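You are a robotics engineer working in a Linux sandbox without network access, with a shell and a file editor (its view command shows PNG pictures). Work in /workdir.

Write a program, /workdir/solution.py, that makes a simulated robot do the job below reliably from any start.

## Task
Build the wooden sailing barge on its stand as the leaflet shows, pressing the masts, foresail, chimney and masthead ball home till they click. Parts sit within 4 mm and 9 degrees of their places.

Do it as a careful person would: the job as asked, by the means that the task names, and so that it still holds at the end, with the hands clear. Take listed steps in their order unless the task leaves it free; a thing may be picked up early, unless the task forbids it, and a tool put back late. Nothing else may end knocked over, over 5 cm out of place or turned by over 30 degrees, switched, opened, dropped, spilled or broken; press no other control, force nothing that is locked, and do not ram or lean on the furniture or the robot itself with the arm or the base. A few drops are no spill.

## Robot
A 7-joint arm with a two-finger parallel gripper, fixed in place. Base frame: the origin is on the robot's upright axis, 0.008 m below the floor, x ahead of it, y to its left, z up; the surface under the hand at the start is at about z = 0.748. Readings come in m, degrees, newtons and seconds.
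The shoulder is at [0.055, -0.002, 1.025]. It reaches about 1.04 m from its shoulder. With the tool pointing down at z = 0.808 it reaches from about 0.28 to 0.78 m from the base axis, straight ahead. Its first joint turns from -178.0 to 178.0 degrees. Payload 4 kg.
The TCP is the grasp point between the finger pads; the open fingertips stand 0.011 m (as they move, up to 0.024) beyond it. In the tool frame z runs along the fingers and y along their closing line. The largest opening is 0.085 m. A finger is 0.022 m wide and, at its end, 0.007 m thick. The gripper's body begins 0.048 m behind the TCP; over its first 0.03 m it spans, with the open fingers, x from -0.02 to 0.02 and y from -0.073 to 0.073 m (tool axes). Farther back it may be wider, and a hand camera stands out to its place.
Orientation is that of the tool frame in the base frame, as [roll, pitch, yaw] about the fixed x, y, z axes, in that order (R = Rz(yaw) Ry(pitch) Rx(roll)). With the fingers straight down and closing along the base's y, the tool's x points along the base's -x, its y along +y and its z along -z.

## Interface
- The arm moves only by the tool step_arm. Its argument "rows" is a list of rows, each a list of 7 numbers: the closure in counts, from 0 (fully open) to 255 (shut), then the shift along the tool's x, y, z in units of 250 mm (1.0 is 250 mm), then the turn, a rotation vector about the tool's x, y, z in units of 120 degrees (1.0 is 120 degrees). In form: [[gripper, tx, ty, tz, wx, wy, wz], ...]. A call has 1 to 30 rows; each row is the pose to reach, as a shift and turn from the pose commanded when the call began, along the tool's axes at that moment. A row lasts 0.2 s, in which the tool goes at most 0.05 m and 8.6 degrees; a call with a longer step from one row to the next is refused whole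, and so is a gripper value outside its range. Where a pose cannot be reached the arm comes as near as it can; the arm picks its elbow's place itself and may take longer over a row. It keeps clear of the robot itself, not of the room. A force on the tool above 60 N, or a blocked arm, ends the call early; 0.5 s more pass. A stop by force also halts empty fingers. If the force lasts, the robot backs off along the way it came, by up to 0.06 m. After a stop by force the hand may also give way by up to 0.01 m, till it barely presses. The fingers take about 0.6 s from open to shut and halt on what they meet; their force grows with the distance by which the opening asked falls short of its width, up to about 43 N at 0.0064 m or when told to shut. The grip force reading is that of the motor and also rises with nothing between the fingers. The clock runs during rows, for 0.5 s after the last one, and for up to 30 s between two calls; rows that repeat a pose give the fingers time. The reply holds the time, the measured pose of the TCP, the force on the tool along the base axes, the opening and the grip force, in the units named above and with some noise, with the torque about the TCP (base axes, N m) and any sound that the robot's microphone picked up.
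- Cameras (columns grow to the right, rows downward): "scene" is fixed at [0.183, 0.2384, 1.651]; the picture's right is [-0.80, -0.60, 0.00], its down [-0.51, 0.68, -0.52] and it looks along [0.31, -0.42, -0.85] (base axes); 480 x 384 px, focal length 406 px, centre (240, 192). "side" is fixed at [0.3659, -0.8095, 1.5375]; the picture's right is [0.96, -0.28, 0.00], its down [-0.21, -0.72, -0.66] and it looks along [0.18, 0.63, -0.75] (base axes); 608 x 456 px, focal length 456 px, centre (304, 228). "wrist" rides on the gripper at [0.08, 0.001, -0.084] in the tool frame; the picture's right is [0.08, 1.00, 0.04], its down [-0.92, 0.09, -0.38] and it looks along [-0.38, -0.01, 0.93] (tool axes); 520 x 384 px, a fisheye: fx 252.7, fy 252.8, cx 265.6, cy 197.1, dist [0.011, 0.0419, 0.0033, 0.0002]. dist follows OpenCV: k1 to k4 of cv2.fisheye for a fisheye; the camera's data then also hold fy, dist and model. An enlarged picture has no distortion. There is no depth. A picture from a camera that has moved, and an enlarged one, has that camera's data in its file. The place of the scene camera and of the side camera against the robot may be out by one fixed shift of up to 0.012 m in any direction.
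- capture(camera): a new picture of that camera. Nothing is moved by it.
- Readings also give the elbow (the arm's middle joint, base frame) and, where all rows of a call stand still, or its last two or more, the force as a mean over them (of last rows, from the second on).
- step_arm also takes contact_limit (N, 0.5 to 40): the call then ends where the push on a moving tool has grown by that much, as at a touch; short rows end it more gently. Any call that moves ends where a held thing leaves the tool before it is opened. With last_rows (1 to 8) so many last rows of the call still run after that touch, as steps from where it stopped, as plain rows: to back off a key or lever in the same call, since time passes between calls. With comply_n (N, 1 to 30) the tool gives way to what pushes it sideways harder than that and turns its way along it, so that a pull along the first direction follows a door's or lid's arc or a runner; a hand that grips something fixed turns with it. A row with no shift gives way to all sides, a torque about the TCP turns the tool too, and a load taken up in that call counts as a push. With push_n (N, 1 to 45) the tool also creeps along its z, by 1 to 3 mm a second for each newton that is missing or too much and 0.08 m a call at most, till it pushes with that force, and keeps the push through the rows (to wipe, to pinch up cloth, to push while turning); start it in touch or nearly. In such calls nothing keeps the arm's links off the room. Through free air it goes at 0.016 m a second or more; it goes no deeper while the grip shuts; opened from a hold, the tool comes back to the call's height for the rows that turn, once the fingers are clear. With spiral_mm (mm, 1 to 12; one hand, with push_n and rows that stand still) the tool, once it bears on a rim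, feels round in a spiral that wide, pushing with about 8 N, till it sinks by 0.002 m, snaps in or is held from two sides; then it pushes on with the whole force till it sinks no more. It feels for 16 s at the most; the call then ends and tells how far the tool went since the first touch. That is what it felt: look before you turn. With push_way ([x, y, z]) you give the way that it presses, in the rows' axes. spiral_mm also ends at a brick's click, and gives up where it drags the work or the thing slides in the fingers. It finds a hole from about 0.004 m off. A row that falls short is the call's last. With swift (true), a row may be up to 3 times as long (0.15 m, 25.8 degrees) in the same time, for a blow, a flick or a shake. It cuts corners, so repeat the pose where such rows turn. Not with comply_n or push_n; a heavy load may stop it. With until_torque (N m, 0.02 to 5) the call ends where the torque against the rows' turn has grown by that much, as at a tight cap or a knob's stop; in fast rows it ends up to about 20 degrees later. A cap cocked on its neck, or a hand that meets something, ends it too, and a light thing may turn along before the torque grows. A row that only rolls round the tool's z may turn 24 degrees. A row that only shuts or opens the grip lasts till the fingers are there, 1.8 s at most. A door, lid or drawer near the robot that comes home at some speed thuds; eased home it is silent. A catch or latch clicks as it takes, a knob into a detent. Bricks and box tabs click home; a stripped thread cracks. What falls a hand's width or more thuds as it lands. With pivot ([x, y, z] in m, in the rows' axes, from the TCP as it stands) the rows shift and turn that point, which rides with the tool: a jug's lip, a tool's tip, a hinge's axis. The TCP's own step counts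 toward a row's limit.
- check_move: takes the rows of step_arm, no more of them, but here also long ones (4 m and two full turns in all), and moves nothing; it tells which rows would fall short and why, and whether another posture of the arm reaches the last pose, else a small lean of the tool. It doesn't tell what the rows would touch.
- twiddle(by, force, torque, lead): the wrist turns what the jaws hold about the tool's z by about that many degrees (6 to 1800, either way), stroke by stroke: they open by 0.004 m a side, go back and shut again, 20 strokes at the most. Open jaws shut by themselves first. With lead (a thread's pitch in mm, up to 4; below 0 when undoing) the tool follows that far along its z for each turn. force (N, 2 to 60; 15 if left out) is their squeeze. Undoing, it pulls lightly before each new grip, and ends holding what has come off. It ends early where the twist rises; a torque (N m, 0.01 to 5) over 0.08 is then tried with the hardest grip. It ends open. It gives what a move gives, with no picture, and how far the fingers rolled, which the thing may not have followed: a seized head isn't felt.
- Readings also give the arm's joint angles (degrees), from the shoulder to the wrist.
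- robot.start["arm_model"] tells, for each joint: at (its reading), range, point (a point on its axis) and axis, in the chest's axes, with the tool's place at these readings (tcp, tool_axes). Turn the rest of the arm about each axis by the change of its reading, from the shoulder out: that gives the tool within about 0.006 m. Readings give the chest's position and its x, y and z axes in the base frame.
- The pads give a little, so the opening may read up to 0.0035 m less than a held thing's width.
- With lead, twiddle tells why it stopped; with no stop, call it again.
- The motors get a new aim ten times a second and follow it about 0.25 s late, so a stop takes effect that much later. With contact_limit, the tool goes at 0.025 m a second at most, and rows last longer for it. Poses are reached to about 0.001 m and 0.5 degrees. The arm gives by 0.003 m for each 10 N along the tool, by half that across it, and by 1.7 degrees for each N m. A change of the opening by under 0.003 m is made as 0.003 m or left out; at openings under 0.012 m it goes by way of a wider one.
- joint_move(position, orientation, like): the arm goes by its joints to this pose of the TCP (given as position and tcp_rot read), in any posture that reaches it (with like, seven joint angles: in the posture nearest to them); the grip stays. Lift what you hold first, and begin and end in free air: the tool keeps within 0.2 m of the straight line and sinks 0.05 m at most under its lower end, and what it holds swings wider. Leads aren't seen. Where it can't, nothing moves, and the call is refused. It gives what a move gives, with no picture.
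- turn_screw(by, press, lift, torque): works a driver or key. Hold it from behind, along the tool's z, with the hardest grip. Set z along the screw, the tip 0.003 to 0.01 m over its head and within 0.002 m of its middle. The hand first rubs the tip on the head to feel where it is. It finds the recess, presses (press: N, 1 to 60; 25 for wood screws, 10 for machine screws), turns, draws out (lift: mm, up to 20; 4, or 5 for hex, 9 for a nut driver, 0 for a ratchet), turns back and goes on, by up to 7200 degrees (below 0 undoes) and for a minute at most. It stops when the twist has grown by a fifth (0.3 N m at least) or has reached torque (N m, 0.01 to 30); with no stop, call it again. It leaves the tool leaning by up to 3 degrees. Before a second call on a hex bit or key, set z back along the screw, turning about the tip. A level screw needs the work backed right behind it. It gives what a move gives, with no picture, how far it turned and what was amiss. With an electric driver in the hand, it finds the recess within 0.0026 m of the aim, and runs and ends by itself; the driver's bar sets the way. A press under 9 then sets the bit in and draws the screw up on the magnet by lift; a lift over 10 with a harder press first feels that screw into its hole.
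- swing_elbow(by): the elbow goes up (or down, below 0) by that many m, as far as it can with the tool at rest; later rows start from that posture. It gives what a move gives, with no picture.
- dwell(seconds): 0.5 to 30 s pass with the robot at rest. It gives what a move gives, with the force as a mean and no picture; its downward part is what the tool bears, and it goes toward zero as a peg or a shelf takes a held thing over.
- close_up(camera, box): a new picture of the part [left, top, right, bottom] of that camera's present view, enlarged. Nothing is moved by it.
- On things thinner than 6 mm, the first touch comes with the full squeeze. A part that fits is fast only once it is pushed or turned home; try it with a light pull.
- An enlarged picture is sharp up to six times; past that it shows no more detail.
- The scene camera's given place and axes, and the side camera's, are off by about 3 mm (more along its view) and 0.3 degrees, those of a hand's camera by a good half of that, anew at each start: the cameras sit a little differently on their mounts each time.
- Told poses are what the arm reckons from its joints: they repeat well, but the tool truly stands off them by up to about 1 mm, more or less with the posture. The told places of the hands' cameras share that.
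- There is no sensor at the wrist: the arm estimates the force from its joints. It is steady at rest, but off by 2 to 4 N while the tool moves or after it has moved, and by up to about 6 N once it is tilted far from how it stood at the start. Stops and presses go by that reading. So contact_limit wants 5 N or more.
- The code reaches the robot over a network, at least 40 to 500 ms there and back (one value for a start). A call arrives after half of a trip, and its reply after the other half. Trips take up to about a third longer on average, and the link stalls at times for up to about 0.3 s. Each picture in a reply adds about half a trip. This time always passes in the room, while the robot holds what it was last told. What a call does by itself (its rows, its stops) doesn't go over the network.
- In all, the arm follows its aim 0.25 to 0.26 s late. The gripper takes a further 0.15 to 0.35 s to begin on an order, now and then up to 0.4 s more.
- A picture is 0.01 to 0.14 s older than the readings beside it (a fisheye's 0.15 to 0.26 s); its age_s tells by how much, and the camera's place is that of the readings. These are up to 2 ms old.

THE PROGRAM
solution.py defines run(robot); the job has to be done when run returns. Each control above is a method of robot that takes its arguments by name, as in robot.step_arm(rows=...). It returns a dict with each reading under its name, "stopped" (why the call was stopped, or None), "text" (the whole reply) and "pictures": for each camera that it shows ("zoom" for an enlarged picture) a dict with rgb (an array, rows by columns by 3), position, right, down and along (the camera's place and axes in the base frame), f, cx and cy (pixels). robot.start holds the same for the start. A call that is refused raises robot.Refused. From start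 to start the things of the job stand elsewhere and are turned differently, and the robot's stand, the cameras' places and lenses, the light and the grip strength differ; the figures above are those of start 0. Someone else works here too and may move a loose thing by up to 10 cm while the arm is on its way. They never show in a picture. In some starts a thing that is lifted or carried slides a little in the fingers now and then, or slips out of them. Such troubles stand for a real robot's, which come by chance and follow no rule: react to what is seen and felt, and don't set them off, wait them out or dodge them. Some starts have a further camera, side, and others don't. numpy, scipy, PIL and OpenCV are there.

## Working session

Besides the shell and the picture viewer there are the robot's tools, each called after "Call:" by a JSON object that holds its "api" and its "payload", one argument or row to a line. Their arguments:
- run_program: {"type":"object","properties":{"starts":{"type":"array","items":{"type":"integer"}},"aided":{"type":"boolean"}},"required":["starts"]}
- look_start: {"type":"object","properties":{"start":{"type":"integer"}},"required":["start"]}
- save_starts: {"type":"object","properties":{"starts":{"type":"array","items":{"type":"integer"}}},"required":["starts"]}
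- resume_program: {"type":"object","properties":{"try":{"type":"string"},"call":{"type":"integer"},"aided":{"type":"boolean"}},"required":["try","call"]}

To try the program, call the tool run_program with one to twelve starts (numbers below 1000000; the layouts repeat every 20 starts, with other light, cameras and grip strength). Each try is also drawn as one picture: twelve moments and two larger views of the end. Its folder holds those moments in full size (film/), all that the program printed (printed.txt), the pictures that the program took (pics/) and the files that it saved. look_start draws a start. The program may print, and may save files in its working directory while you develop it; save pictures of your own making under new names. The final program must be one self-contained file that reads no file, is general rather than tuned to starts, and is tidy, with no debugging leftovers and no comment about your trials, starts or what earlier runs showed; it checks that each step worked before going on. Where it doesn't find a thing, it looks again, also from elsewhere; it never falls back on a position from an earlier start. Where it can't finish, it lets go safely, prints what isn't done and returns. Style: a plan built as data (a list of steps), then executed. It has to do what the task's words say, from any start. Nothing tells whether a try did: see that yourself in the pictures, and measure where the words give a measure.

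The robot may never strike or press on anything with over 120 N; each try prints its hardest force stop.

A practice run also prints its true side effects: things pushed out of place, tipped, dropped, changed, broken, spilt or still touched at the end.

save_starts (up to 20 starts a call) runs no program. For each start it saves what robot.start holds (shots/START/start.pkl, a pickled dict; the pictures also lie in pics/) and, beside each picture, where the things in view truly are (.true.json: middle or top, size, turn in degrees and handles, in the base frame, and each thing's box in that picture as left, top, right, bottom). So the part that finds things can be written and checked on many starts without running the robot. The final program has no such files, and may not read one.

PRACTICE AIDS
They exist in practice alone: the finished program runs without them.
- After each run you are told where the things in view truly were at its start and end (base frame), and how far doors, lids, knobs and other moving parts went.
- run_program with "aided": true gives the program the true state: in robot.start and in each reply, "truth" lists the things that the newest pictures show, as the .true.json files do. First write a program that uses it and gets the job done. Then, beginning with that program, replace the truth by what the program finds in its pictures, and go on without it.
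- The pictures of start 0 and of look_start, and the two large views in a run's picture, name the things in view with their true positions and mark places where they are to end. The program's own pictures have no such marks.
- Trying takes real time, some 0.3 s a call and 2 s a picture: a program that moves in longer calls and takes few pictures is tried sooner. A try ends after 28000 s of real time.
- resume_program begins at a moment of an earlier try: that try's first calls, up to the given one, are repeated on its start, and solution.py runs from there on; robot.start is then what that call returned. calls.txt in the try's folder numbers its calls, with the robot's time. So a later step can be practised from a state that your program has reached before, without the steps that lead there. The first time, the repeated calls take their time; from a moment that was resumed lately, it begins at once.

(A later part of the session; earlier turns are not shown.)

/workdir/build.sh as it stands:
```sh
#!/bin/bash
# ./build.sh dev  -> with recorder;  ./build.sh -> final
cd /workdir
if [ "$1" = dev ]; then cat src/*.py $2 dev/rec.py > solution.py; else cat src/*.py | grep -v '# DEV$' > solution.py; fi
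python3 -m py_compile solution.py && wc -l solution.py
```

```bash
cd /workdir && sed -n 1,330p src/j_build.py
```

```text
# ---------------------------------------------------------------- finding loose parts

TILES = [(x * way, y) for y, way in ((50, 1), (-130, -1), (-310, 1)) for x in (345, 115, -115, -345)]


def search(hand, places, slope=0.0, least=LIKELY):
    """Looks down on one place after another, till every part is accounted for."""
    bench, axes = hand.bench, hand.bench.board.pose[:3, :3]
    names, known = bench.missing(), bench.things()
    readings, views, found = [], [], []
    for place in places:
        square_on = hand.polar(pose(place, axes @ turn(Z, 90) @ DOWNWARD))[5]
        try:
            wide = hand.look(place, 150, 370, axes @ (slope, 0, -1), square_on)
        except Trouble:
            continue
        for blob in find_blobs(bench, wide, known + [part for part in found if part.score > SURE]):
            view = hand.zoom(blob.middle, max(60.0, blob.radius + 25))
            chart = EdgeChart(view, 2.0 * view.zoom_at(blob.middle))
            for close in find_blobs(bench, view, known):
                if np.linalg.norm(close.middle - blob.middle) < max(blob.radius, close.radius):
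                    readings += explain(bench, chart, close, sorted(set(names)), known, [view] + views)
        views.append(wide)
        found = choose_readings(readings, names)
        if sum(part.score > SURE for part in found) == len(names):
            break
    bench.parts += [part for part in found if part.score > least]
    LOG('search', *['%s %.2f %s %d %s;' % (p.name[:9], p.score, bench.local(p.middle()).round(), angle(p.pose[:3, 2], Z), TRUTH(p)) for p in found], 'missing', bench.missing())  # DEV


def survey(hand):
    """Looks afresh for all the parts that lie on the table."""
    bench = hand.bench
    bench.parts = [part for part in bench.parts if part.seated_by or upheld(bench, part)]
    search(hand, bench.at(at_height(TILES, WATER)))


def search_boat(hand, name, x, least):
    """Looks from two sides at a stretch of the boat, for a part that has dropped onto it."""
    bench = hand.bench
    shape, hull, blockers = bench.shapes[name], bench.hull.pose, bench.blockers()
    place = apply(hull, (x, 0, shape.radius / 2))
    views = [hand.look(place, 70 + shape.radius, 300, hull[:3, :3] @ sight, 0) for sight in ((-0.25, 0, -1), (0.25, 0.5, -1))]
    for view, twin in itertools.product(views, bench.boat()):
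        if twin.name == name:
            view.paint(view.covered, [twin.cloud()])
    charts = [EdgeChart(view, 2.0 * view.zoom_at(place)) for view in views]
    rests = rest_turns(name) + [np.eye(3)] * all(rest[2, 2] < 0.99 for rest in rest_turns(name))
    turns = [turn(Z, yaw) @ rest for rest in rests for yaw in np.arange(0, yaw_span(name, rest), 10)]
    trials, shifts = [], level_shifts(30, 2.5)
    for R, along, across, level in itertools.product(turns, (-30, 30), (-30, 30), (-12, 0, 12, 24)):
        lying = pose((x + along, across, level - ((shape.corners - shape.middle) @ R[2]).min()), R) @ pose(-shape.middle)
        trials.append(best_shift(charts, shape, hull @ lying, shifts, 60))
    trials = [(score * min(1.0, 0.3 + colour_support(shape, T, views)), T) for score, T in foremost(trials, 200)]
    readings = []
    for _, T in foremost(trials, 16):
        T = fit_pose(shape, leaned(charts, shape, T), views, trust(8, 15), (4.0, 3.0, 2.0, 1.2, 0.8), blockers=blockers)
        readings.append(Thing(name, shape, T, agreement(shape, T, views, blockers) - buried(shape, T, blockers)))
    best = max(readings, key=lambda part: part.score)  # DEV
    LOG('search boat', x, name, best.score, apply(inverse(hull), best.middle()), best.pose[2, :3]); SHOW('boat', views, best)  # DEV
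    bench.parts += choose_readings([part for part in readings if part.score > least], [name])


def search_home(hand, name, home, yaws, slope):
    """Looks from two sides whether a part is on its seat after all, or a mast back in its holder."""
    bench = hand.bench
    shape, blockers = bench.shapes[name], bench.blockers()
    sights = [bench.hull.pose[:3, :3] @ (slope, across, -1) for across in (0.2, 0.8)]
    views = [hand.look(apply(home, shape.middle), 30 + shape.radius, 170 + shape.radius, sight) for sight in sights]
    fits = [fit_pose(shape, home @ pose(rotation=turn(Z, yaw)), views, trust(3, 3), (4.0, 3.0, 1.5, 0.8), pivot=np.zeros(3),
                     blockers=blockers) for yaw in yaws]
    readings = [Thing(name, shape, T, agreement(shape, T, views, blockers)) for T in fits]
    bench.parts += choose_readings([part for part in readings if part.score > 0.58], [name])
    LOG('search home', name, np.array([part.score for part in readings]))  # DEV


def locate(hand, step):
    """A loose part for a step; if none is known, the table and the boat are searched again, also from other sides."""
    bench, name = hand.bench, step.part
    for offset, slope, least in (((0, 0), 0, SURE), ((60, -60), 0.4, 0.56), ((-60, 40), -0.4, 0.48)):
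        if not bench.loose(name):
            search_home(hand, name, bench.seat(step), (-5, 0, 5), slope)
        if not bench.loose(name) and name in HOLDERS:
            search_home(hand, name, bench.holders[name], (0, 90, 180, 270), slope)
        if not bench.loose(name):
            places = [bench.last_loss, *bench.at(at_height(np.add(TILES, offset), WATER))]
            search(hand, sorted(places, key=lambda place: np.linalg.norm(place - bench.last_loss)), slope, least)
        for x in sorted((-110, 0, 110), key=lambda x: abs(x - bench.local(bench.last_loss)[0])):
            if not bench.loose(name):
                search_boat(hand, name, x + offset[0] / 3, least)
    if not bench.loose(name):
        raise Lost("it is not to be found")
    return max(bench.loose(name), key=lambda part: (upheld(bench, part), part.score))


def upheld(bench, part):
    """Whether a part is on the boat or in a holder, rather than lying on the board or the table."""
    return bench.height(part.cloud()).min() > 6 or (part.name in HOLDERS and part.pose[2, 2] > 0.97)


def fit_upheld(bench, part, chart, views):
    """Readings of a part that is in a holder or on the boat; a mast most likely stands on its holder's bottom."""
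    shape, blockers = part.shape, bench.blockers(part)
    starts = [(part.pose, 0.7, 0.0), (best_shift([chart], shape, part.pose, np.arange(-14, 15)[:, None] * Z, 200)[1], 3.0, 0.04)]
    if part.name in HOLDERS and part.pose[2, 3] < bench.water + 20:
        starts = [(shifted(part.pose, (bench.water - part.pose[2, 3]) * Z), 0.15, 0.0), (starts[1][0], 3.0, 0.12)]
    for start, play, doubt in starts:
        for T in (start, best_shift([chart], shape, start, level_shifts(24, 1.5), 200)[1]):
            T = fit_pose(shape, T, views, trust((3, 3, play), 3), (5.0, 3.0, 1.5, 0.8), pivot=np.zeros(3), blockers=blockers)
            yield Thing(part.name, shape, T, agreement(shape, T, views, blockers) - doubt)


def recognise(bench, part, views):
    """Fits a loose part afresh to close pictures; it may turn out to lie otherwise than was thought."""
    chart = EdgeChart(views[0], 2.0 * views[0].zoom_at(part.middle()))
    readings = list(fit_upheld(bench, part, chart, views)) if upheld(bench, part) else []
    if all(reading.score < LIKELY for reading in readings):
        readings.append(fit_lying(bench, part.name, part.pose, views, bench.blockers(part)))
        for blob in find_blobs(bench, views[0], bench.things(part)):
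            if np.linalg.norm(blob.middle - part.middle()) < blob.radius + 25:
                readings += explain(bench, chart, blob, [part.name], bench.things(part), views, 0)
    best = max(readings, key=lambda reading: reading.score)
    LOG('recognise', part.name, len(views), 'score', best.score, 'moved', best.middle() - part.middle(), 'axis %.1f' % angle(best.pose[:3, 2], part.pose[:3, 2]), 'up', best.pose[2, :3], 'other', max([0.] + [r.score for r in readings if angle(r.pose[:3, 2], best.pose[:3, 2]) > 20]), 'vs truth', TRUTH(best))  # DEV
    SHOW('recognise', views, best)  # DEV
    if best.score < LIKELY:
        bench.forget(part)
        raise Trouble("it is no longer where it was")
    part.pose, part.score = best.pose, best.score
    holder = bench.holders.get(part.name)
    if holder is not None and apart(part.pose, holder)[0] < 30 and part.pose[2, 2] > 0.99:
        holder[:2, 3] = part.pose[:2, 3]


# ---------------------------------------------------------------- taking and putting down

def approach(hand, part, seat, later):
    """Looks at a part from two sides and ends with the hand just short of it; returns the move to make."""
    half = min(part.shape.radius + 18, 85)
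    hand.set_fingers(FULL_OPENING)
    bore, outward = part.pose[:3, 2] * (X + Y), unit((part.middle() - hand.shoulder) * (X + Y))
    slope = 0.5 * outward if np.linalg.norm(bore) < 0.8 else 0.7 * bore * np.sign(bore @ outward)
    aside = hand.look(part.middle(), half, 150 + half, slope - Z)
    recognise(hand.bench, part, [aside])
    move, _ = plan_move(hand, part, seat, later=later)
    for _ in range(3):
        hand.travel(move.start @ move.grasp @ pose((0, 0, -STANDOFF)))
        recognise(hand.bench, part, [hand.zoom(part.middle(), half), aside])
        move, _ = plan_move(hand, part, seat, move.start @ move.grasp, later)
        shift, swing = apart(move.start @ move.grasp @ pose((0, 0, -STANDOFF)), hand.aim)
        if shift < 15 and swing < 20:
            return move
    hand.travel(move.start @ move.grasp @ pose((0, 0, -STANDOFF)))
    return move


def point_at(hand, move):
    """Shuts the fingers where there is room for that, and brings them gently to a move's start."""
    tool = move.start @ move.grasp
    LOG('point', move.cost, hand.polar(tool).round(), apply(move.grasp, (0, 0, fingertip(0))).round(), 'shift', (inverse(hand.bench.board.pose) @ (move.goal - move.start))[:3, 3].round())  # DEV
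    jaws, obstacles = np.array([[(-20, 20), (-50, 50), (-50, fingertip(0))]]), hand.bench.obstacles()
    clear = hand.aim
    while gap(clear, jaws, obstacles) < 8:
        clear = clear @ pose((0, 0, -5))
    hand.travel(clear)
    hand.set_fingers(0)
    hand.travel(tool @ pose((0, 0, -25)))
    hand.touch_down(shifted(tool, -1.0 * Z), 3.0)


def nudge(hand, part):
    """Pushes a lying part some way towards open ground, or draws it with the fingertips on its top."""
    move = plan_nudge(hand, part)
    hand.tried.append(move.start @ move.grasp)
    point_at(hand, move)
    if apply(hand.tool, box_corners(finger_boxes(0)))[..., 2].min() > part.cloud()[:, 2].min() + 4.5:
        hand.press([6], hand.tool[2, 3] - 8)
    origin = hand.tool
    hand.move(shifted(hand.aim, (move.goal - move.start)[:3, 3]), 4, contact_limit=8)
    part.pose = shifted(part.pose, 0.85 * (hand.tool - origin)[:3, 3] * (X + Y))
    hand.move(hand.aim @ pose((0, 0, -STANDOFF)), 8)


def close_on(hand, move):
    """Goes the last bit of the way to a move's grasp and shuts the fingers."""
    tool = move.start @ move.grasp
    hand.set_fingers(move.opening)
    hand.move(tool @ pose((0, 0, -30)))
    if not hand.touch_down(tool, 2.0):
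        hand.move(tool @ pose((0, 0, -STANDOFF)))
        raise Trouble("the fingers met something on their way")
    hand.set_fingers(0)
    if abs(hand.opening + 0.4 - move.width) > min(3.0, 0.6 * move.width):
        let_go(hand, move.opening)
        raise Trouble("the fingers did not close on it squarely")


def lifts_boat(hand):
    """Whether the hull under a part that has just been lifted shows better raised along with it than in its place."""
    hull, part = hand.bench.hull, hand.held
    if gap(hull.pose, hull.shape.boxes, part.cloud(), 50) > 45 or part.middle()[2] < hull.pose[2, 3]:
        return False
    views, blockers = [hand.zoom(part.middle(), 90)], hand.bench.blockers(hull, hand.bench.board)
    fits = [fit_pose(hull.shape, shifted(hull.pose, rise * Z), views, trust((1, 1, 0.1 + rise / 5), 0.1 + rise / 4), (2, 1.2, 0.6),
                     pivot=apply(inverse(hull.pose), part.middle()), most=2000, blockers=blockers) for rise in (0, 6, 9, 12)]
    staying, *raised = (edge_support(hull.shape, T, views, blockers) for T in fits)
    LOG('lifts boat?', staying, *raised)  # DEV
    return max(raised) > max(staying + 0.2, 0.55)


def pick_up(hand, part, move):
    LOG('take', part.name, 'cost', move.cost, 'width', move.width, 'opening', move.opening, 'polar', hand.polar(move.start @ move.grasp).round(), 'put', hand.polar(move.goal @ move.grasp).round(), 'axis', move.grasp[:3, 1].round(1), 'tip', apply(move.grasp, (0, 0, fingertip(move.width))).round())  # DEV
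    hand.tried.append(move.start @ move.grasp)
    close_on(hand, move)
    hand.tried.clear()
    hold = inverse(hand.tool) @ move.start
    pinch = apply(hold @ move.grasp, (0, 0, fingertip(move.width) - 6))
    hold = turned_about(hold, pinch, turn_onto(hold[:3, :3] @ move.grasp[:3, 1], Y))
    hand.held, hand.width = part, move.width
    hand.hold = hand.taken = shifted(hold, -pinch[1] * Y)
    low = hand.aim
    hand.move(shifted(low, 2 * HOVER * Z), 6)
    if hand.force[2] < -8 or lifts_boat(hand):
        hand.move(low, 6)
        let_go(hand, move.opening)
        hand.bench.forget(part)
        raise Trouble("what the fingers took is not loose")
    hand.move(shifted(low, max(LIFT, KIT[part.name].lead + HOVER) * Z), 12)
    check_hold(hand, hand.zoom(part.middle(), min(part.shape.radius + 12, 70)))


def foreseeing(hand, step):
    """The hand at the bench as it will be when a step's turn has come."""
    later = copy.copy(hand)
    later.bench = hand.bench.foreseen(step)
    return later


def move_neighbour(hand, part, within):
    """Takes a loose part that lies that near another one to a free spot; tells whether one could be grasped."""
    bench, outline = hand.bench, cKDTree(part.cloud()[:, :2])
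    neighbours = {other: step for step in bench.due() for other in bench.loose(step.part)
                  if other is not part and not upheld(bench, other) and outline.query(other.cloud()[:, :2])[0].min() < within}
    for other, step in neighbours.items():
        later = foreseeing(hand, step)
        try:
            move = approach(hand, other, bench.seat(step), later)
        except Cramped:
            continue
        LOG('MOVE NEIGHBOUR', other.name, within); print('NEIGHBOUR', other.name, within)  # DEV
        pick_up(hand, other, move)
        put_down(hand, plan_move(hand, other, bench.seat(step), later=later)[0])
        return True
    return False


def take(hand, part, seat, later=None):
    """Picks a part up, once nothing lies against it; if no grasp has room, some is made for the next go."""
    move_neighbour(hand, part, 1.5)
    try:
        move = approach(hand, part, seat, later)
    except Cramped:
        homes = [seat, hand.bench.holders.get(part.name, seat)]
        at_home = part.pose[2, 2] > 0.9 and any(np.linalg.norm((part.pose - home)[:2, 3]) < 5 for home in homes)
        if not (move_neighbour(hand, part, 25) or at_home):
            nudge(hand, part)
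        raise
    pick_up(hand, part, move)


def check_hold(hand, view):
    """Measures how the part sits in the fingers, where it may have slid."""
    part, axes, pinch = hand.held, hand.tool[:3, :3], hand.pinch()
    shape, before = part.shape, hand.tool @ hand.taken
    views = [view] if hand.scene_mount is None else [view, hand.watch(part.middle(), shape.radius + 45)]
    pivot, blockers = apply(inverse(before), pinch), hand.bench.blockers(part)
    sway = 40 / max(shape.radius, 20)
    firm = trust((0.7, 0.4, 0.7), (0.5, sway, 0.5), axes) + trust((99, 99, 0.1), 99, turn_onto(Z, pinch - view.eye))
    fits = [fit_pose(shape, before, views, firm, reaches, pivot=pivot, blockers=blockers) for reaches in ((1, 0.6), (2.5, 1.2, 0.6))]
    score, T = max(((edge_support(shape, T, views, blockers), T) for T in fits), key=lambda fit: fit[0])
    first = [round(edge_support(shape, T, [v], blockers), 2) for v in views], [len(getattr(match_edges(shape, T, v, 0.6, 300, blockers), 'miss', ())) for v in views]  # DEV
    if score < 0.8:
        charts = [EdgeChart(view, 1.2 * view.zoom_at(pinch)) for view in views]
        slides = np.array(list(itertools.product(np.arange(-8, 9), [0], np.arange(-4, 13)))) @ axes.T
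        slides = np.concatenate([slides + drop * shape.radius * (axes[2, 1] * axes[:, 1] - Z) for drop in (0, 0.15, 0.3)])
        trials = [best_shift(charts, shape, turned_about(before, pinch, turn(axes[:, 1], swing)), slides)
                  for swing in np.arange(-42, 43, 3 * sway)]
        score += 0.04
        for _, rough in foremost(trials, 5) + [(score, T)]:
            fit = fit_pose(shape, rough, views, trust((5, 0.5, 5), (0.7, 15, 0.7), axes), (2.0, 1.5, 1.0, 0.6),
                           anchor=before, pivot=pivot, blockers=blockers)
            support = edge_support(shape, fit, views, blockers) - apart(fit, before)[1] / 400
            if support > score:
                score, T, hand.taken = support, fit, inverse(hand.tool) @ fit
    LOG('hold', part.name, *first, score, 'slid', (apply(T, pivot) - pinch) @ axes, 'turned', turn_vector(T[:3, :3] @ before[:3, :3].T) @ axes, 'vs truth', TRUTH(Thing(part.name, shape, T)))  # DEV
    SHOW('hold', views, Thing(part.name, shape, T, score))  # DEV
    if edge_support(shape, T, [view], blockers) < 0.35:
        raise Trouble("it does not sit in the fingers as it should")
    part.pose, hand.hold = T, inverse(hand.tool) @ T
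    if (pinch - apply(T, pivot))[2] > 15:
        raise Trouble("it has slid too far in the fingers")


def let_go(hand, opening):
    hand.held = None
    hand.set_fingers(opening)
    hand.move(hand.aim @ pose((0, 0, -STANDOFF)), 15)


def insert(hand, goal, feel, rise=0.0):
    """Slides the held part down to a seat, feeling round for the way in if asked; lifts it again if it is not in."""
    part, tool = hand.held, goal @ inverse(hand.hold)
    lead = KIT[part.name].lead - rise
    enough = goal[2, 3] + min(0.55 * lead, 6.0)
    hand.clicked = False
    hand.move(shifted(tool, -1.5 * Z), 3.0, contact_limit=6)
    if not hand.clicked and (part.pose - goal)[2, 3] > 4:
        hand.touch_down(shifted(tool, -1.5 * Z), 4.0)
        if feel and not hand.clicked and part.pose[2, 3] > enough:
            hand.press([9], tool[2, 3], spiral_mm=3)
            hand.touch_down(shifted(hand.aim, ((tool - hand.aim)[2, 3] - 1.5) * Z), 4.0)
        if part.name in HOLDERS and part.pose[2, 3] < enough:
            check_hold(hand, hand.zoom(part.middle(), 70))
    LOG('insert', hand.held.name, 'off', (hand.tool - tool)[:3, 3])  # DEV
    if hand.clicked or part.pose[2, 3] < enough:
        return True
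    hand.move(shifted(hand.aim, max(lead + 2 * HOVER - (part.pose - goal)[2, 3], HOVER) * Z), 8)
    return False


def put_down(hand, move, by_touch=False):
```

```bash
cd /workdir && ./build.sh dev
```

```text
2466 solution.py
```

Call:
{"api": "run_program", "payload": {
  "starts": [182,202,222,189,190,192,195,196,197,198,199,200]
}}

```text
start 182: the program ran to its end; ended at 1281 s after 854 calls; force stops 0; side effects: none; picture: runs/053_start182/film.png
truly, at the start (base frame, m): rudder middle [0.399, 0.256, 0.76], turned -87.0 degrees; leeboard middle [0.428, 0.22, 0.75], turned 93.0 degrees; leeboard middle [0.437, -0.287, 0.747], turned 111.0 degrees; deck cabin middle [0.483, 0.37, 0.754], turned 156.0 degrees; long hatch cover middle [0.445, 0.057, 0.761], turned 81.0 degrees; toy barrel middle [0.354, -0.06, 0.75], turned -6.0 degrees; toy barrel middle [0.426, -0.177, 0.747], turned -75.0 degrees; toy barrel middle [0.375, -0.181, 0.75], turned 167.0 degrees; toy barrel middle [0.374, 0.015, 0.75], turned 127.0 degrees; short hatch cover middle [0.426, -0.104, 0.757], turned -137.0 degrees; lifebuoy middle [0.365, 0.106, 0.743], turned 98.0 degrees; windlass middle [0.479, -0.355, 0.748], turned -60.0 degrees; topsail middle [0.737, 0.05, 0.76], turned -107.0 degrees; stove chimney middle [0.381, 0.191, 0.746], turned 40.0 degrees; small mast middle [0.702, 0.27, 0.797], turned -88.0 degrees; main mast middle [0.718, -0.241, 0.83], turned -88.0 degrees
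truly, at the end (base frame, m): rudder middle [0.629, 0.171, 0.789], turned -88.0 degrees; leeboard middle [0.592, 0.019, 0.789], turned -88.0 degrees; leeboard middle [0.675, 0.021, 0.789], turned -88.0 degrees; deck cabin middle [0.631, 0.09, 0.811], turned 92.0 degrees; long hatch cover middle [0.633, 0.02, 0.81], turned 92.0 degrees; toy barrel middle [0.634, -0.014, 0.822], turned 131.0 degrees; toy barrel middle [0.632, 0.052, 0.822], turned -71.0 degrees; toy barrel middle [0.633, 0.031, 0.822], turned -27.0 degrees; toy barrel middle [0.634, 0.008, 0.822], turned -143.0 degrees; short hatch cover middle [0.636, -0.078, 0.809], turned -88.0 degrees; lifebuoy middle [0.637, -0.078, 0.816], turned -180.0 degrees; windlass middle [0.638, -0.113, 0.805], turned 92.0 degrees; topsail middle [0.635, -0.005, 0.938], turned -88.0 degrees; stove chimney middle [0.631, 0.09, 0.829], turned 16.0 degrees; small mast middle [0.629, 0.15, 0.846], turned -88.0 degrees; main mast middle [0.634, 0.007, 0.881], turned -88.0 degrees
TROUBLE port leeboard it slipped out of the fingers
NEIGHBOUR rudder 1.5
TROUBLE short hatch cover it is no longer where it was
The barge is built.
calls 854 real 1671 cpu 192

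start 202: the program ran to its end; ended at 1221 s after 695 calls; force stops 0; side effects: none; picture: runs/053_start202/film.png
truly, at the start (base frame, m): rudder middle [0.396, 0.256, 0.76], turned -92.0 degrees; leeboard middle [0.428, 0.217, 0.747], turned 92.0 degrees; leeboard middle [0.439, -0.291, 0.747], turned 106.0 degrees; deck cabin middle [0.483, 0.37, 0.754], turned 156.0 degrees; long hatch cover middle [0.445, 0.057, 0.761], turned 81.0 degrees; toy barrel middle [0.354, -0.06, 0.75], turned -6.0 degrees; toy barrel middle [0.424, -0.177, 0.747], turned -75.0 degrees; toy barrel middle [0.375, -0.181, 0.75], turned 167.0 degrees; toy barrel middle [0.374, 0.015, 0.75], turned 127.0 degrees; short hatch cover middle [0.427, -0.104, 0.757], turned -137.0 degrees; lifebuoy middle [0.365, 0.106, 0.743], turned 98.0 degrees; windlass middle [0.479, -0.355, 0.748], turned -60.0 degrees; topsail middle [0.737, 0.05, 0.76], turned -107.0 degrees; stove chimney middle [0.383, 0.189, 0.746], turned 40.0 degrees; small mast middle [0.702, 0.27, 0.797], turned -88.0 degrees; main mast middle [0.718, -0.241, 0.83], turned -88.0 degrees
truly, at the end (base frame, m): rudder middle [0.63, 0.17, 0.789], turned -88.0 degrees; leeboard middle [0.595, 0.018, 0.789], turned -88.0 degrees; leeboard middle [0.677, 0.021, 0.789], turned -88.0 degrees; deck cabin middle [0.634, 0.089, 0.811], turned -88.0 degrees; long hatch cover middle [0.635, 0.019, 0.81], turned 92.0 degrees; toy barrel middle [0.634, 0.052, 0.822], turned -178.0 degrees; toy barrel middle [0.635, 0.03, 0.822], turned -66.0 degrees; toy barrel middle [0.636, 0.008, 0.822], turned 70.0 degrees; toy barrel middle [0.636, -0.014, 0.822], turned 64.0 degrees; short hatch cover middle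 [0.639, -0.078, 0.809], turned 92.0 degrees; lifebuoy middle [0.64, -0.078, 0.816], turned 84.0 degrees; windlass middle [0.64, -0.114, 0.805], turned -88.0 degrees; topsail middle [0.637, -0.006, 0.938], turned -88.0 degrees; stove chimney middle [0.634, 0.089, 0.829], turned 17.0 degrees; small mast middle [0.631, 0.149, 0.846], turned -88.0 degrees; main mast middle [0.636, 0.006, 0.881], turned -88.0 degrees
TROUBLE barrel it slipped out of the fingers
The barge is built.
calls 695 real 1532 cpu 169

start 222: the program ran to its end; ended at 1729 s after 986 calls; force stops 0; side effects: none; picture: runs/053_start222/film.png
truly, at the start (base frame, m): rudder middle [0.4, 0.256, 0.76], turned -86.0 degrees; leeboard middle [0.44, 0.222, 0.755], turned 99.0 degrees; leeboard middle [0.417, -0.29, 0.75], turned 74.0 degrees; deck cabin middle [0.483, 0.37, 0.754], turned 156.0 degrees; long hatch cover middle [0.445, 0.057, 0.761], turned 81.0 degrees; toy barrel middle [0.354, -0.06, 0.75], turned -6.0 degrees; toy barrel middle [0.417, -0.177, 0.747], turned -75.0 degrees; toy barrel middle [0.375, -0.181, 0.75], turned 167.0 degrees; toy barrel middle [0.374, 0.015, 0.75], turned 127.0 degrees; short hatch cover middle [0.426, -0.104, 0.757], turned -137.0 degrees; lifebuoy middle [0.365, 0.106, 0.743], turned 98.0 degrees; windlass middle [0.479, -0.355, 0.748], turned -60.0 degrees; topsail middle [0.737, 0.05, 0.76], turned -107.0 degrees; stove chimney middle [0.381, 0.192, 0.746], turned 40.0 degrees; small mast middle [0.702, 0.27, 0.797], turned -88.0 degrees; main mast middle [0.718, -0.241, 0.83], turned -88.0 degrees
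truly, at the end (base frame, m): rudder middle [0.629, 0.17, 0.789], turned -88.0 degrees; leeboard middle [0.594, 0.017, 0.789], turned -88.0 degrees; leeboard middle [0.677, 0.021, 0.789], turned -88.0 degrees; deck cabin middle [0.632, 0.088, 0.811], turned -88.0 degrees; long hatch cover middle [0.636, 0.018, 0.81], turned 92.0 degrees; toy barrel middle [0.636, 0.006, 0.822], turned -94.0 degrees; toy barrel middle [0.635, 0.051, 0.822], turned -72.0 degrees; toy barrel middle [0.638, -0.015, 0.822], turned 94.0 degrees; toy barrel middle [0.636, 0.029, 0.822], turned 40.0 degrees; short hatch cover middle [0.64, -0.079, 0.809], turned 92.0 degrees; lifebuoy middle [0.641, -0.079, 0.816], turned 15.0 degrees; windlass middle [0.641, -0.114, 0.805], turned -88.0 degrees; topsail middle [0.637, -0.006, 0.938], turned -87.0 degrees; stove chimney middle [0.632, 0.088, 0.829], turned 30.0 degrees; small mast middle [0.63, 0.149, 0.846], turned -88.0 degrees; main mast middle [0.636, 0.006, 0.881], turned -87.0 degrees
TROUBLE chimney it slipped out of the fingers
TROUBLE chimney there is no room to grasp it
TROUBLE chimney it is no longer where it was
TROUBLE chimney there is no room to grasp it
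TROUBLE chimney it is no longer where it was
The barge is built.
calls 986 real 2086 cpu 239

start 189: the program ran to its end; ended at 1611 s after 830 calls; force stops 0; side effects: none; picture: runs/053_start189/film.png
truly, at the start (base frame, m): rudder middle [0.599, 0.153, 0.773], turned 161.0 degrees; leeboard middle [0.62, 0.325, 0.75], turned 134.0 degrees; leeboard middle [0.537, -0.302, 0.752], turned 27.0 degrees; deck cabin middle [0.529, 0.17, 0.766], turned 143.0 degrees; long hatch cover middle [0.617, -0.084, 0.765], turned 72.0 degrees; toy barrel middle [0.466, -0.082, 0.753], turned -30.0 degrees; toy barrel middle [0.483, -0.227, 0.751], turned -84.0 degrees; toy barrel middle [0.648, -0.259, 0.762], turned -156.0 degrees; toy barrel middle [0.524, -0.052, 0.762], turned -110.0 degrees; short hatch cover middle [0.6, -0.191, 0.764], turned 19.0 degrees; lifebuoy middle [0.536, -0.157, 0.755], turned -8.0 degrees; windlass middle [0.413, 0.009, 0.751], turned 7.0 degrees; topsail middle [0.699, 0.251, 0.765], turned -140.0 degrees; stove chimney middle [0.467, 0.288, 0.749], turned 46.0 degrees; small mast middle [0.785, 0.26, 0.803], turned -87.0 degrees; main mast middle [0.812, -0.284, 0.839], turned -87.0 degrees
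truly, at the end (base frame, m): rudder middle [0.71, 0.151, 0.795], turned -87.0 degrees; leeboard middle [0.675, -0.012, 0.795], turned -87.0 degrees; leeboard middle [0.762, -0.007, 0.795], turned -87.0 degrees; deck cabin middle [0.714, 0.064, 0.818], turned 93.0 degrees; long hatch cover middle [0.718, -0.01, 0.817], turned -87.0 degrees; toy barrel middle [0.717, 0.002, 0.83], turned -180.0 degrees; toy barrel middle [0.716, 0.025, 0.83], turned 139.0 degrees; toy barrel middle [0.719, -0.022, 0.83], turned 147.0 degrees; toy barrel middle [0.72, -0.046, 0.83], turned 116.0 degrees; short hatch cover middle [0.724, -0.113, 0.816], turned 93.0 degrees; lifebuoy middle [0.725, -0.113, 0.823], turned 62.0 degrees; windlass middle [0.726, -0.152, 0.812], turned 93.0 degrees; topsail middle [0.719, -0.036, 0.954], turned -87.0 degrees; stove chimney middle [0.714, 0.064, 0.837], turned 54.0 degrees; small mast middle [0.711, 0.128, 0.856], turned -87.0 degrees; main mast middle [0.719, -0.023, 0.892], turned -87.0 degrees
TROUBLE port leeboard it did not stay on its seat
TROUBLE barrel it did not stay on its seat
The barge is built.
calls 830 real 1993 cpu 180

start 190: the program ran to its end; ended at 1179 s after 696 calls; force stops 0; side effects: none; picture: runs/053_start190/film.png
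truly, at the start (base frame, m): rudder middle [0.598, -0.009, 0.77], turned 60.0 degrees; leeboard middle [0.524, 0.146, 0.754], turned 178.0 degrees; leeboard middle [0.538, -0.33, 0.758], turned -177.0 degrees; deck cabin middle [0.489, 0.033, 0.761], turned 69.0 degrees; long hatch cover middle [0.483, -0.091, 0.761], turned -25.0 degrees; toy barrel middle [0.391, -0.158, 0.752], turned -75.0 degrees; toy barrel middle [0.533, -0.012, 0.76], turned -169.0 degrees; toy barrel middle [0.453, -0.335, 0.752], turned -175.0 degrees; toy barrel middle [0.503, -0.514, 0.752], turned -152.0 degrees; short hatch cover middle [0.373, -0.237, 0.754], turned -165.0 degrees; lifebuoy middle [0.489, -0.401, 0.754], turned -114.0 degrees; windlass middle [0.567, -0.232, 0.758], turned 171.0 degrees; topsail middle [0.755, 0.039, 0.763], turned -44.0 degrees; stove chimney middle [0.641, 0.212, 0.748], turned -162.0 degrees; small mast middle [0.778, 0.102, 0.798], turned -94.0 degrees; main mast middle [0.743, -0.4, 0.831], turned -94.0 degrees
truly, at the end (base frame, m): rudder middle [0.697, 0.012, 0.79], turned -94.0 degrees; leeboard middle [0.647, -0.134, 0.791], turned -94.0 degrees; leeboard middle [0.728, -0.139, 0.791], turned -94.0 degrees; deck cabin middle [0.692, -0.068, 0.812], turned 87.0 degrees; long hatch cover middle [0.688, -0.136, 0.811], turned 86.0 degrees; toy barrel middle [0.686, -0.169, 0.823], turned 81.0 degrees; toy barrel middle [0.688, -0.147, 0.823], turned 33.0 degrees; toy barrel middle [0.69, -0.104, 0.823], turned 66.0 degrees; toy barrel middle [0.689, -0.126, 0.823], turned 102.0 degrees; short hatch cover middle [0.681, -0.232, 0.81], turned -93.0 degrees; lifebuoy middle [0.682, -0.231, 0.817], turned 26.0 degrees; windlass middle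 [0.68, -0.267, 0.806], turned 86.0 degrees; topsail middle [0.686, -0.161, 0.937], turned -94.0 degrees; stove chimney middle [0.692, -0.068, 0.83], turned 83.0 degrees; small mast middle [0.695, -0.009, 0.847], turned -93.0 degrees; main mast middle [0.687, -0.149, 0.881], turned -94.0 degrees
TROUBLE chimney it slipped out of the fingers
The barge is built.
calls 696 real 1515 cpu 147

start 192: the program ran to its end; ended at 1106 s after 707 calls; force stops 0; side effects: none; picture: runs/053_start192/film.png
truly, at the start (base frame, m): rudder middle [0.495, 0.319, 0.779], turned -84.0 degrees; leeboard middle [0.422, 0.282, 0.754], turned 95.0 degrees; leeboard middle [0.516, -0.192, 0.764], turned -154.0 degrees; deck cabin middle [0.503, 0.376, 0.77], turned 169.0 degrees; long hatch cover middle [0.48, 0.13, 0.771], turned -102.0 degrees; toy barrel middle [0.525, 0.069, 0.768], turned 88.0 degrees; toy barrel middle [0.451, 0.008, 0.76], turned 69.0 degrees; toy barrel middle [0.405, -0.245, 0.76], turned 82.0 degrees; toy barrel middle [0.479, -0.314, 0.76], turned 91.0 degrees; short hatch cover middle [0.576, -0.006, 0.771], turned 157.0 degrees; lifebuoy middle [0.414, -0.086, 0.754], turned 67.0 degrees; windlass middle [0.591, -0.196, 0.767], turned -52.0 degrees; topsail middle [0.636, 0.247, 0.771], turned -166.0 degrees; stove chimney middle [0.427, 0.158, 0.756], turned -97.0 degrees; small mast middle [0.726, 0.307, 0.808], turned -85.0 degrees; main mast middle [0.768, -0.211, 0.842], turned -85.0 degrees
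truly, at the end (base frame, m): rudder middle [0.659, 0.202, 0.8], turned -85.0 degrees; leeboard middle [0.629, 0.046, 0.8], turned -85.0 degrees; leeboard middle [0.713, 0.053, 0.8], turned -85.0 degrees; deck cabin middle [0.665, 0.12, 0.822], turned -86.0 degrees; long hatch cover middle [0.671, 0.048, 0.821], turned -85.0 degrees; toy barrel middle [0.67, 0.06, 0.833], turned 104.0 degrees; toy barrel middle [0.673, 0.037, 0.833], turned 176.0 degrees; toy barrel middle [0.669, 0.082, 0.833], turned 132.0 degrees; toy barrel middle [0.674, 0.014, 0.833], turned 160.0 degrees; short hatch cover middle [0.679, -0.049, 0.82], turned -85.0 degrees; lifebuoy middle [0.679, -0.049, 0.827], turned -26.0 degrees; windlass middle [0.682, -0.085, 0.816], turned 95.0 degrees; topsail middle [0.673, 0.024, 0.951], turned -85.0 degrees; stove chimney middle [0.665, 0.12, 0.84], turned 19.0 degrees; small mast middle [0.66, 0.181, 0.858], turned -85.0 degrees; main mast middle [0.672, 0.036, 0.893], turned -85.0 degrees
The barge is built.
calls 707 real 1484 cpu 122

start 195: the program ran to its end; ended at 1047 s after 637 calls; force stops 0; side effects: none; picture: runs/053_start195/film.png
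truly, at the start (base frame, m): rudder middle [0.473, 0.149, 0.774], turned 145.0 degrees; leeboard middle [0.515, 0.275, 0.761], turned -145.0 degrees; leeboard middle [0.546, -0.297, 0.761], turned -107.0 degrees; deck cabin middle [0.381, 0.217, 0.759], turned -90.0 degrees; long hatch cover middle [0.331, -0.114, 0.758], turned -121.0 degrees; toy barrel middle [0.419, 0.08, 0.755], turned 148.0 degrees; toy barrel middle [0.404, -0.121, 0.755], turned 33.0 degrees; toy barrel middle [0.422, -0.048, 0.755], turned 21.0 degrees; toy barrel middle [0.461, -0.107, 0.764], turned -117.0 degrees; short hatch cover middle [0.399, 0.01, 0.758], turned 40.0 degrees; lifebuoy middle [0.517, -0.176, 0.758], turned -112.0 degrees; windlass middle [0.415, -0.312, 0.752], turned -64.0 degrees; topsail middle [0.706, 0.159, 0.766], turned -46.0 degrees; stove chimney middle [0.543, 0.162, 0.76], turned 155.0 degrees; small mast middle [0.745, 0.208, 0.803], turned -93.0 degrees; main mast middle [0.719, -0.307, 0.837], turned -93.0 degrees
truly, at the end (base frame, m): rudder middle [0.665, 0.114, 0.795], turned -93.0 degrees; leeboard middle [0.615, -0.036, 0.795], turned -93.0 degrees; leeboard middle [0.699, -0.04, 0.795], turned -93.0 degrees; deck cabin middle [0.661, 0.032, 0.817], turned 87.0 degrees; long hatch cover middle [0.657, -0.039, 0.816], turned -93.0 degrees; toy barrel middle [0.659, -0.006, 0.828], turned -113.0 degrees; toy barrel middle [0.657, -0.051, 0.828], turned -12.0 degrees; toy barrel middle [0.658, -0.028, 0.828], turned 0.0 degrees; toy barrel middle [0.461, -0.107, 0.764], turned -117.0 degrees; short hatch cover middle [0.652, -0.136, 0.815], turned -93.0 degrees; lifebuoy middle [0.517, -0.176, 0.758], turned -112.0 degrees; windlass middle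 [0.649, -0.172, 0.811], turned 87.0 degrees; topsail middle [0.318, -0.261, 0.758], turned -45.0 degrees; stove chimney middle [0.543, 0.162, 0.76], turned 155.0 degrees; small mast middle [0.745, 0.208, 0.803], turned -93.0 degrees; main mast middle [0.719, -0.307, 0.837], turned -93.0 degrees
TROUBLE deck cabin the fingers did not close on it squarely
TROUBLE deck cabin it is no longer where it was
Stopped: it is not to be found. Not done: barrel, lifebuoy, chimney, foresail, main mast, small mast, topsail, masthead ball.
calls 637 real 1230 cpu 149

start 196: the program ran to its end; ended at 995 s after 616 calls; force stops 0; side effects: none; picture: runs/053_start196/film.png
truly, at the start (base frame, m): rudder middle [0.396, 0.21, 0.751], turned -8.0 degrees; leeboard middle [0.435, 0.093, 0.735], turned 101.0 degrees; leeboard middle [0.546, -0.381, 0.735], turned 9.0 degrees; deck cabin middle [0.501, 0.132, 0.754], turned -104.0 degrees; long hatch cover middle [0.441, -0.127, 0.749], turned -161.0 degrees; toy barrel middle [0.589, -0.06, 0.75], turned -67.0 degrees; toy barrel middle [0.514, -0.236, 0.75], turned 174.0 degrees; toy barrel middle [0.522, -0.044, 0.75], turned 107.0 degrees; toy barrel middle [0.376, -0.023, 0.741], turned -150.0 degrees; short hatch cover middle [0.441, -0.228, 0.744], turned -145.0 degrees; lifebuoy middle [0.502, -0.279, 0.744], turned -127.0 degrees; windlass middle [0.569, -0.325, 0.748], turned 31.0 degrees; topsail middle [0.624, 0.197, 0.752], turned 178.0 degrees; stove chimney middle [0.508, 0.227, 0.746], turned -132.0 degrees; small mast middle [0.718, 0.237, 0.788], turned -85.0 degrees; main mast middle [0.761, -0.267, 0.821], turned -85.0 degrees
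truly, at the end (base frame, m): rudder middle [0.651, 0.135, 0.78], turned -85.0 degrees; leeboard middle [0.624, -0.018, 0.78], turned -85.0 degrees; leeboard middle [0.705, -0.01, 0.78], turned -85.0 degrees; deck cabin middle [0.658, 0.054, 0.802], turned -85.0 degrees; long hatch cover middle [0.664, -0.015, 0.801], turned 95.0 degrees; toy barrel middle [0.663, -0.005, 0.813], turned 12.0 degrees; toy barrel middle [0.661, 0.017, 0.813], turned 24.0 degrees; toy barrel middle [0.668, -0.048, 0.813], turned 139.0 degrees; toy barrel middle [0.666, -0.026, 0.813], turned 131.0 degrees; short hatch cover middle [0.673, -0.11, 0.8], turned -85.0 degrees; lifebuoy middle [0.674, -0.11, 0.807], turned -1.0 degrees; windlass middle [0.677, -0.145, 0.796], turned 95.0 degrees; topsail middle [0.667, -0.039, 0.928], turned -85.0 degrees; stove chimney middle [0.658, 0.054, 0.82], turned 5.0 degrees; small mast middle [0.653, 0.114, 0.837], turned -85.0 degrees; main mast middle [0.666, -0.027, 0.871], turned -85.0 degrees
The barge is built.
calls 616 real 1317 cpu 102

start 197: the program ran to its end; ended at 947 s after 549 calls; force stops 0; side effects: none; picture: runs/053_start197/film.png
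truly, at the start (base frame, m): rudder middle [0.454, 0.078, 0.77], turned 64.0 degrees; leeboard middle [0.585, 0.046, 0.766], turned -20.0 degrees; leeboard middle [0.469, -0.292, 0.762], turned 0.0 degrees; deck cabin middle [0.503, 0.148, 0.764], turned -5.0 degrees; long hatch cover middle [0.433, -0.047, 0.763], turned 150.0 degrees; toy barrel middle [0.473, -0.201, 0.76], turned -145.0 degrees; toy barrel middle [0.506, -0.36, 0.768], turned 118.0 degrees; toy barrel middle [0.602, -0.402, 0.768], turned 111.0 degrees; toy barrel middle [0.609, -0.151, 0.768], turned 113.0 degrees; short hatch cover middle [0.594, -0.092, 0.771], turned -7.0 degrees; lifebuoy middle [0.536, -0.219, 0.762], turned 67.0 degrees; windlass middle [0.461, -0.145, 0.758], turned -98.0 degrees; topsail middle [0.681, 0.137, 0.771], turned 3.0 degrees; stove chimney middle [0.551, 0.218, 0.764], turned 149.0 degrees; small mast middle [0.79, 0.136, 0.807], turned -94.0 degrees; main mast middle [0.757, -0.367, 0.84], turned -94.0 degrees
truly, at the end (base frame, m): rudder middle [0.708, 0.045, 0.799], turned -93.0 degrees; leeboard middle [0.659, -0.101, 0.799], turned -93.0 degrees; leeboard middle [0.741, -0.106, 0.799], turned -93.0 degrees; deck cabin middle [0.704, -0.035, 0.821], turned -93.0 degrees; long hatch cover middle [0.7, -0.104, 0.819], turned -93.0 degrees; toy barrel middle [0.702, -0.071, 0.831], turned 179.0 degrees; toy barrel middle [0.7, -0.114, 0.831], turned 100.0 degrees; toy barrel middle [0.701, -0.093, 0.831], turned -7.0 degrees; toy barrel middle [0.699, -0.136, 0.831], turned 55.0 degrees; short hatch cover middle [0.695, -0.199, 0.819], turned -93.0 degrees; lifebuoy middle [0.695, -0.199, 0.825], turned 91.0 degrees; windlass middle [0.693, -0.234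, 0.815], turned 87.0 degrees; topsail middle [0.699, -0.128, 0.946], turned -93.0 degrees; stove chimney middle [0.704, -0.035, 0.838], turned 28.0 degrees; small mast middle [0.707, 0.024, 0.855], turned -93.0 degrees; main mast middle [0.699, -0.116, 0.889], turned -93.0 degrees
The barge is built.
calls 549 real 1192 cpu 87

start 198: the program ran to its end; ended at 1264 s after 718 calls; force stops 0; side effects: none; picture: runs/053_start198/film.png
truly, at the start (base frame, m): rudder middle [0.438, 0.209, 0.772], turned -10.0 degrees; leeboard middle [0.509, 0.314, 0.765], turned -178.0 degrees; leeboard middle [0.64, -0.27, 0.768], turned 83.0 degrees; deck cabin middle [0.605, 0.165, 0.775], turned -49.0 degrees; long hatch cover middle [0.434, -0.18, 0.764], turned 35.0 degrees; toy barrel middle [0.597, -0.044, 0.77], turned 109.0 degrees; toy barrel middle [0.601, 0.093, 0.77], turned 61.0 degrees; toy barrel middle [0.584, -0.34, 0.77], turned -17.0 degrees; toy barrel middle [0.462, -0.046, 0.762], turned -24.0 degrees; short hatch cover middle [0.392, 0.104, 0.764], turned 77.0 degrees; lifebuoy middle [0.604, -0.194, 0.764], turned -132.0 degrees; windlass middle [0.542, 0.073, 0.768], turned 56.0 degrees; topsail middle [0.685, 0.27, 0.773], turned -159.0 degrees; stove chimney middle [0.492, 0.264, 0.765], turned -119.0 degrees; small mast middle [0.777, 0.28, 0.811], turned -89.0 degrees; main mast middle [0.787, -0.261, 0.847], turned -89.0 degrees
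truly, at the end (base frame, m): rudder middle [0.698, 0.176, 0.803], turned -88.0 degrees; leeboard middle [0.659, 0.015, 0.803], turned -88.0 degrees; leeboard middle [0.746, 0.017, 0.803], turned -88.0 degrees; deck cabin middle [0.701, 0.089, 0.827], turned 92.0 degrees; long hatch cover middle [0.703, 0.015, 0.825], turned -88.0 degrees; toy barrel middle [0.703, 0.004, 0.838], turned -171.0 degrees; toy barrel middle [0.702, 0.05, 0.838], turned 36.0 degrees; toy barrel middle [0.703, 0.027, 0.838], turned 92.0 degrees; toy barrel middle [0.704, -0.02, 0.838], turned 22.0 degrees; short hatch cover middle [0.705, -0.087, 0.825], turned 92.0 degrees; lifebuoy middle [0.706, -0.087, 0.832], turned -37.0 degrees; windlass middle [0.707, -0.125, 0.82], turned -88.0 degrees; topsail middle [0.703, -0.01, 0.962], turned -88.0 degrees; stove chimney middle [0.701, 0.089, 0.846], turned 41.0 degrees; small mast middle [0.698, 0.153, 0.864], turned -88.0 degrees; main mast middle [0.702, 0.002, 0.9], turned -88.0 degrees
The barge is built.
calls 718 real 1678 cpu 122

start 199: the program ran to its end; ended at 1148 s after 709 calls; force stops 0; side effects: none; picture: runs/053_start199/film.png
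truly, at the start (base frame, m): rudder middle [0.452, 0.095, 0.752], turned -7.0 degrees; leeboard middle [0.455, 0.259, 0.744], turned 160.0 degrees; leeboard middle [0.508, -0.259, 0.743], turned 22.0 degrees; deck cabin middle [0.578, 0.259, 0.754], turned -71.0 degrees; long hatch cover middle [0.486, -0.157, 0.749], turned -41.0 degrees; toy barrel middle [0.464, -0.05, 0.742], turned 171.0 degrees; toy barrel middle [0.505, 0.064, 0.75], turned 2.0 degrees; toy barrel middle [0.533, -0.365, 0.742], turned -28.0 degrees; toy barrel middle [0.548, 0.016, 0.75], turned -6.0 degrees; short hatch cover middle [0.408, 0.003, 0.744], turned -119.0 degrees; lifebuoy middle [0.645, -0.297, 0.744], turned 70.0 degrees; windlass middle [0.611, -0.39, 0.74], turned -140.0 degrees; topsail middle [0.802, 0.113, 0.752], turned -144.0 degrees; stove chimney middle [0.544, 0.317, 0.738], turned -41.0 degrees; small mast middle [0.752, 0.242, 0.788], turned -84.0 degrees; main mast middle [0.806, -0.262, 0.822], turned -84.0 degrees
truly, at the end (base frame, m): rudder middle [0.689, 0.137, 0.781], turned -84.0 degrees; leeboard middle [0.664, -0.016, 0.781], turned -84.0 degrees; leeboard middle [0.746, -0.007, 0.781], turned -84.0 degrees; deck cabin middle [0.698, 0.057, 0.803], turned -83.0 degrees; long hatch cover middle [0.706, -0.012, 0.801], turned 97.0 degrees; toy barrel middle [0.705, -0.001, 0.813], turned 132.0 degrees; toy barrel middle [0.709, -0.045, 0.813], turned -31.0 degrees; toy barrel middle [0.702, 0.021, 0.813], turned -138.0 degrees; toy barrel middle [0.707, -0.024, 0.813], turned -1.0 degrees; short hatch cover middle [0.716, -0.108, 0.801], turned -84.0 degrees; lifebuoy middle [0.717, -0.108, 0.807], turned 155.0 degrees; windlass middle [0.72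, -0.143, 0.797], turned 96.0 degrees; topsail middle [0.708, -0.036, 0.929], turned -84.0 degrees; stove chimney middle [0.698, 0.057, 0.82], turned 21.0 degrees; small mast middle [0.691, 0.116, 0.838], turned -83.0 degrees; main mast middle [0.707, -0.024, 0.872], turned -84.0 degrees
The barge is built.
calls 709 real 1494 cpu 105

start 200: the program ran to its end; ended at 1318 s after 646 calls; force stops 0; side effects: none; picture: runs/053_start200/film.png
truly, at the start (base frame, m): rudder middle [0.477, 0.13, 0.779], turned -7.0 degrees; leeboard middle [0.525, 0.152, 0.757], turned 69.0 degrees; leeboard middle [0.482, -0.185, 0.759], turned 12.0 degrees; deck cabin middle [0.552, -0.026, 0.773], turned 142.0 degrees; long hatch cover middle [0.504, -0.254, 0.771], turned -122.0 degrees; toy barrel middle [0.552, -0.317, 0.768], turned -142.0 degrees; toy barrel middle [0.509, -0.086, 0.768], turned 4.0 degrees; toy barrel middle [0.375, -0.384, 0.76], turned 22.0 degrees; toy barrel middle [0.377, -0.184, 0.76], turned 145.0 degrees; short hatch cover middle [0.373, -0.12, 0.762], turned -72.0 degrees; lifebuoy middle [0.503, -0.543, 0.754], turned -98.0 degrees; windlass middle [0.462, -0.334, 0.763], turned -121.0 degrees; topsail middle [0.776, -0.179, 0.771], turned -123.0 degrees; stove chimney middle [0.414, 0.109, 0.756], turned 18.0 degrees; small mast middle [0.746, 0.078, 0.808], turned -89.0 degrees; main mast middle [0.755, -0.441, 0.842], turned -89.0 degrees
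truly, at the end (base frame, m): rudder middle [0.671, -0.023, 0.8], turned -89.0 degrees; leeboard middle [0.633, -0.177, 0.8], turned -89.0 degrees; leeboard middle [0.716, -0.175, 0.8], turned -89.0 degrees; deck cabin middle [0.673, -0.105, 0.822], turned 91.0 degrees; long hatch cover middle [0.675, -0.177, 0.821], turned -89.0 degrees; toy barrel middle [0.675, -0.166, 0.833], turned -74.0 degrees; toy barrel middle [0.674, -0.143, 0.833], turned -156.0 degrees; toy barrel middle [0.676, -0.188, 0.833], turned 23.0 degrees; toy barrel middle [0.676, -0.211, 0.833], turned 52.0 degrees; short hatch cover middle [0.677, -0.275, 0.82], turned 91.0 degrees; lifebuoy middle [0.676, -0.275, 0.827], turned 90.0 degrees; windlass middle [0.678, -0.311, 0.816], turned -89.0 degrees; topsail middle [0.674, -0.201, 0.951], turned -88.0 degrees; stove chimney middle [0.673, -0.105, 0.84], turned 1.0 degrees; small mast middle [0.672, -0.044, 0.858], turned -89.0 degrees; main mast middle [0.675, -0.189, 0.893], turned -88.0 degrees
The barge is built.
calls 646 real 1572 cpu 119
```

```bash
cd /workdir && grep -n -E 'search|TROUBLE|trouble|bench|survey' runs/053_start195/log.txt | cut -c1-900 | head -40
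```

```text
77:search deck cabi 0.94 [-260. -291.  -42.] 0 ; lifebuoy 0.93 [ 129. -134.  -44.] 0 ; rudder 0.91 [-196. -195.  -28.] 0 ; port leeb 0.91 [250. -99. -41.] 21 ; masthead  0.90 [  62. -195.  -39.] 20 ; barrel 0.89 [-124. -246.  -47.] 0 ; long hatc 0.86 [  76. -324.  -44.] 0 ; barrel 0.85 [   5. -237.  -47.] 0 ; windlass 0.85 [ 272. -229.  -50.] 89 ; topsail 0.85 [-219.   40.  -35.] 5 ; starboard 0.84 [-326. -159.  -41.] 21 ; chimney 0.82 [-214. -125.  -42.] 86 ; short hat 0.81 [ -52. -262.  -44.] 0 ; barrel 0.81 [  79. -250.  -47.] 0 ; missing ['barrel']
395:TROUBLE deck cabin the fingers did not close on it squarely
400:TROUBLE deck cabin it is no longer where it was
406:search home deck cabin [0.12 0.16 0.12]
450:search deck cabi 0.97 [-340. -281.  -42.] 0 ; barrel 0.53 [129. 178. -47.] 109 ; missing ['barrel']
627:search home barrel [0.09 0.08 0.09]
672:search barrel 0.48 [103. 179. -47.] 113 ; missing ['barrel']
678:search boat -110.00 barrel 0.24 [-118.42   -0.45   23.13] [ 0.97 -0.11 -0.23]
685:search boat 0.00 barrel 0.32 [ 15.48 -39.35  30.27] [ 0.98  0.15 -0.1 ]
693:search boat 110.00 barrel 0.07 [135.8   -2.27  17.38] [ 0.99 -0.07 -0.13]
699:search home barrel [0.13 0.11 0.12]
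741:search missing ['barrel']
747:search boat -90.00 barrel 0.19 [-120.53   -7.27   29.14] [ 0.91 -0.4   0.11]
756:search boat 20.00 barrel 0.16 [ 11.11 -39.13  16.8 ] [ 0.99 -0.11  0.05]
763:search boat 130.00 barrel 0.05 [138.13  -2.21  13.66] [0.97 0.17 0.14]
771:search home barrel [0.11 0.1  0.09]
826:search barrel 0.42 [ 92. 177. -47.] 69 ; missing ['barrel']
831:search boat -130.00 barrel 0.34 [-138.09   -0.36   10.89] [ 1.    0.09 -0.01]
838:search boat -20.00 barrel 0.20 [ 11.37 -39.09  15.93] [ 0.98 -0.2   0.03]
846:search boat 90.00 barrel 0.20 [134.77  -4.44  19.7 ] [ 1.   -0.04 -0.01]
```

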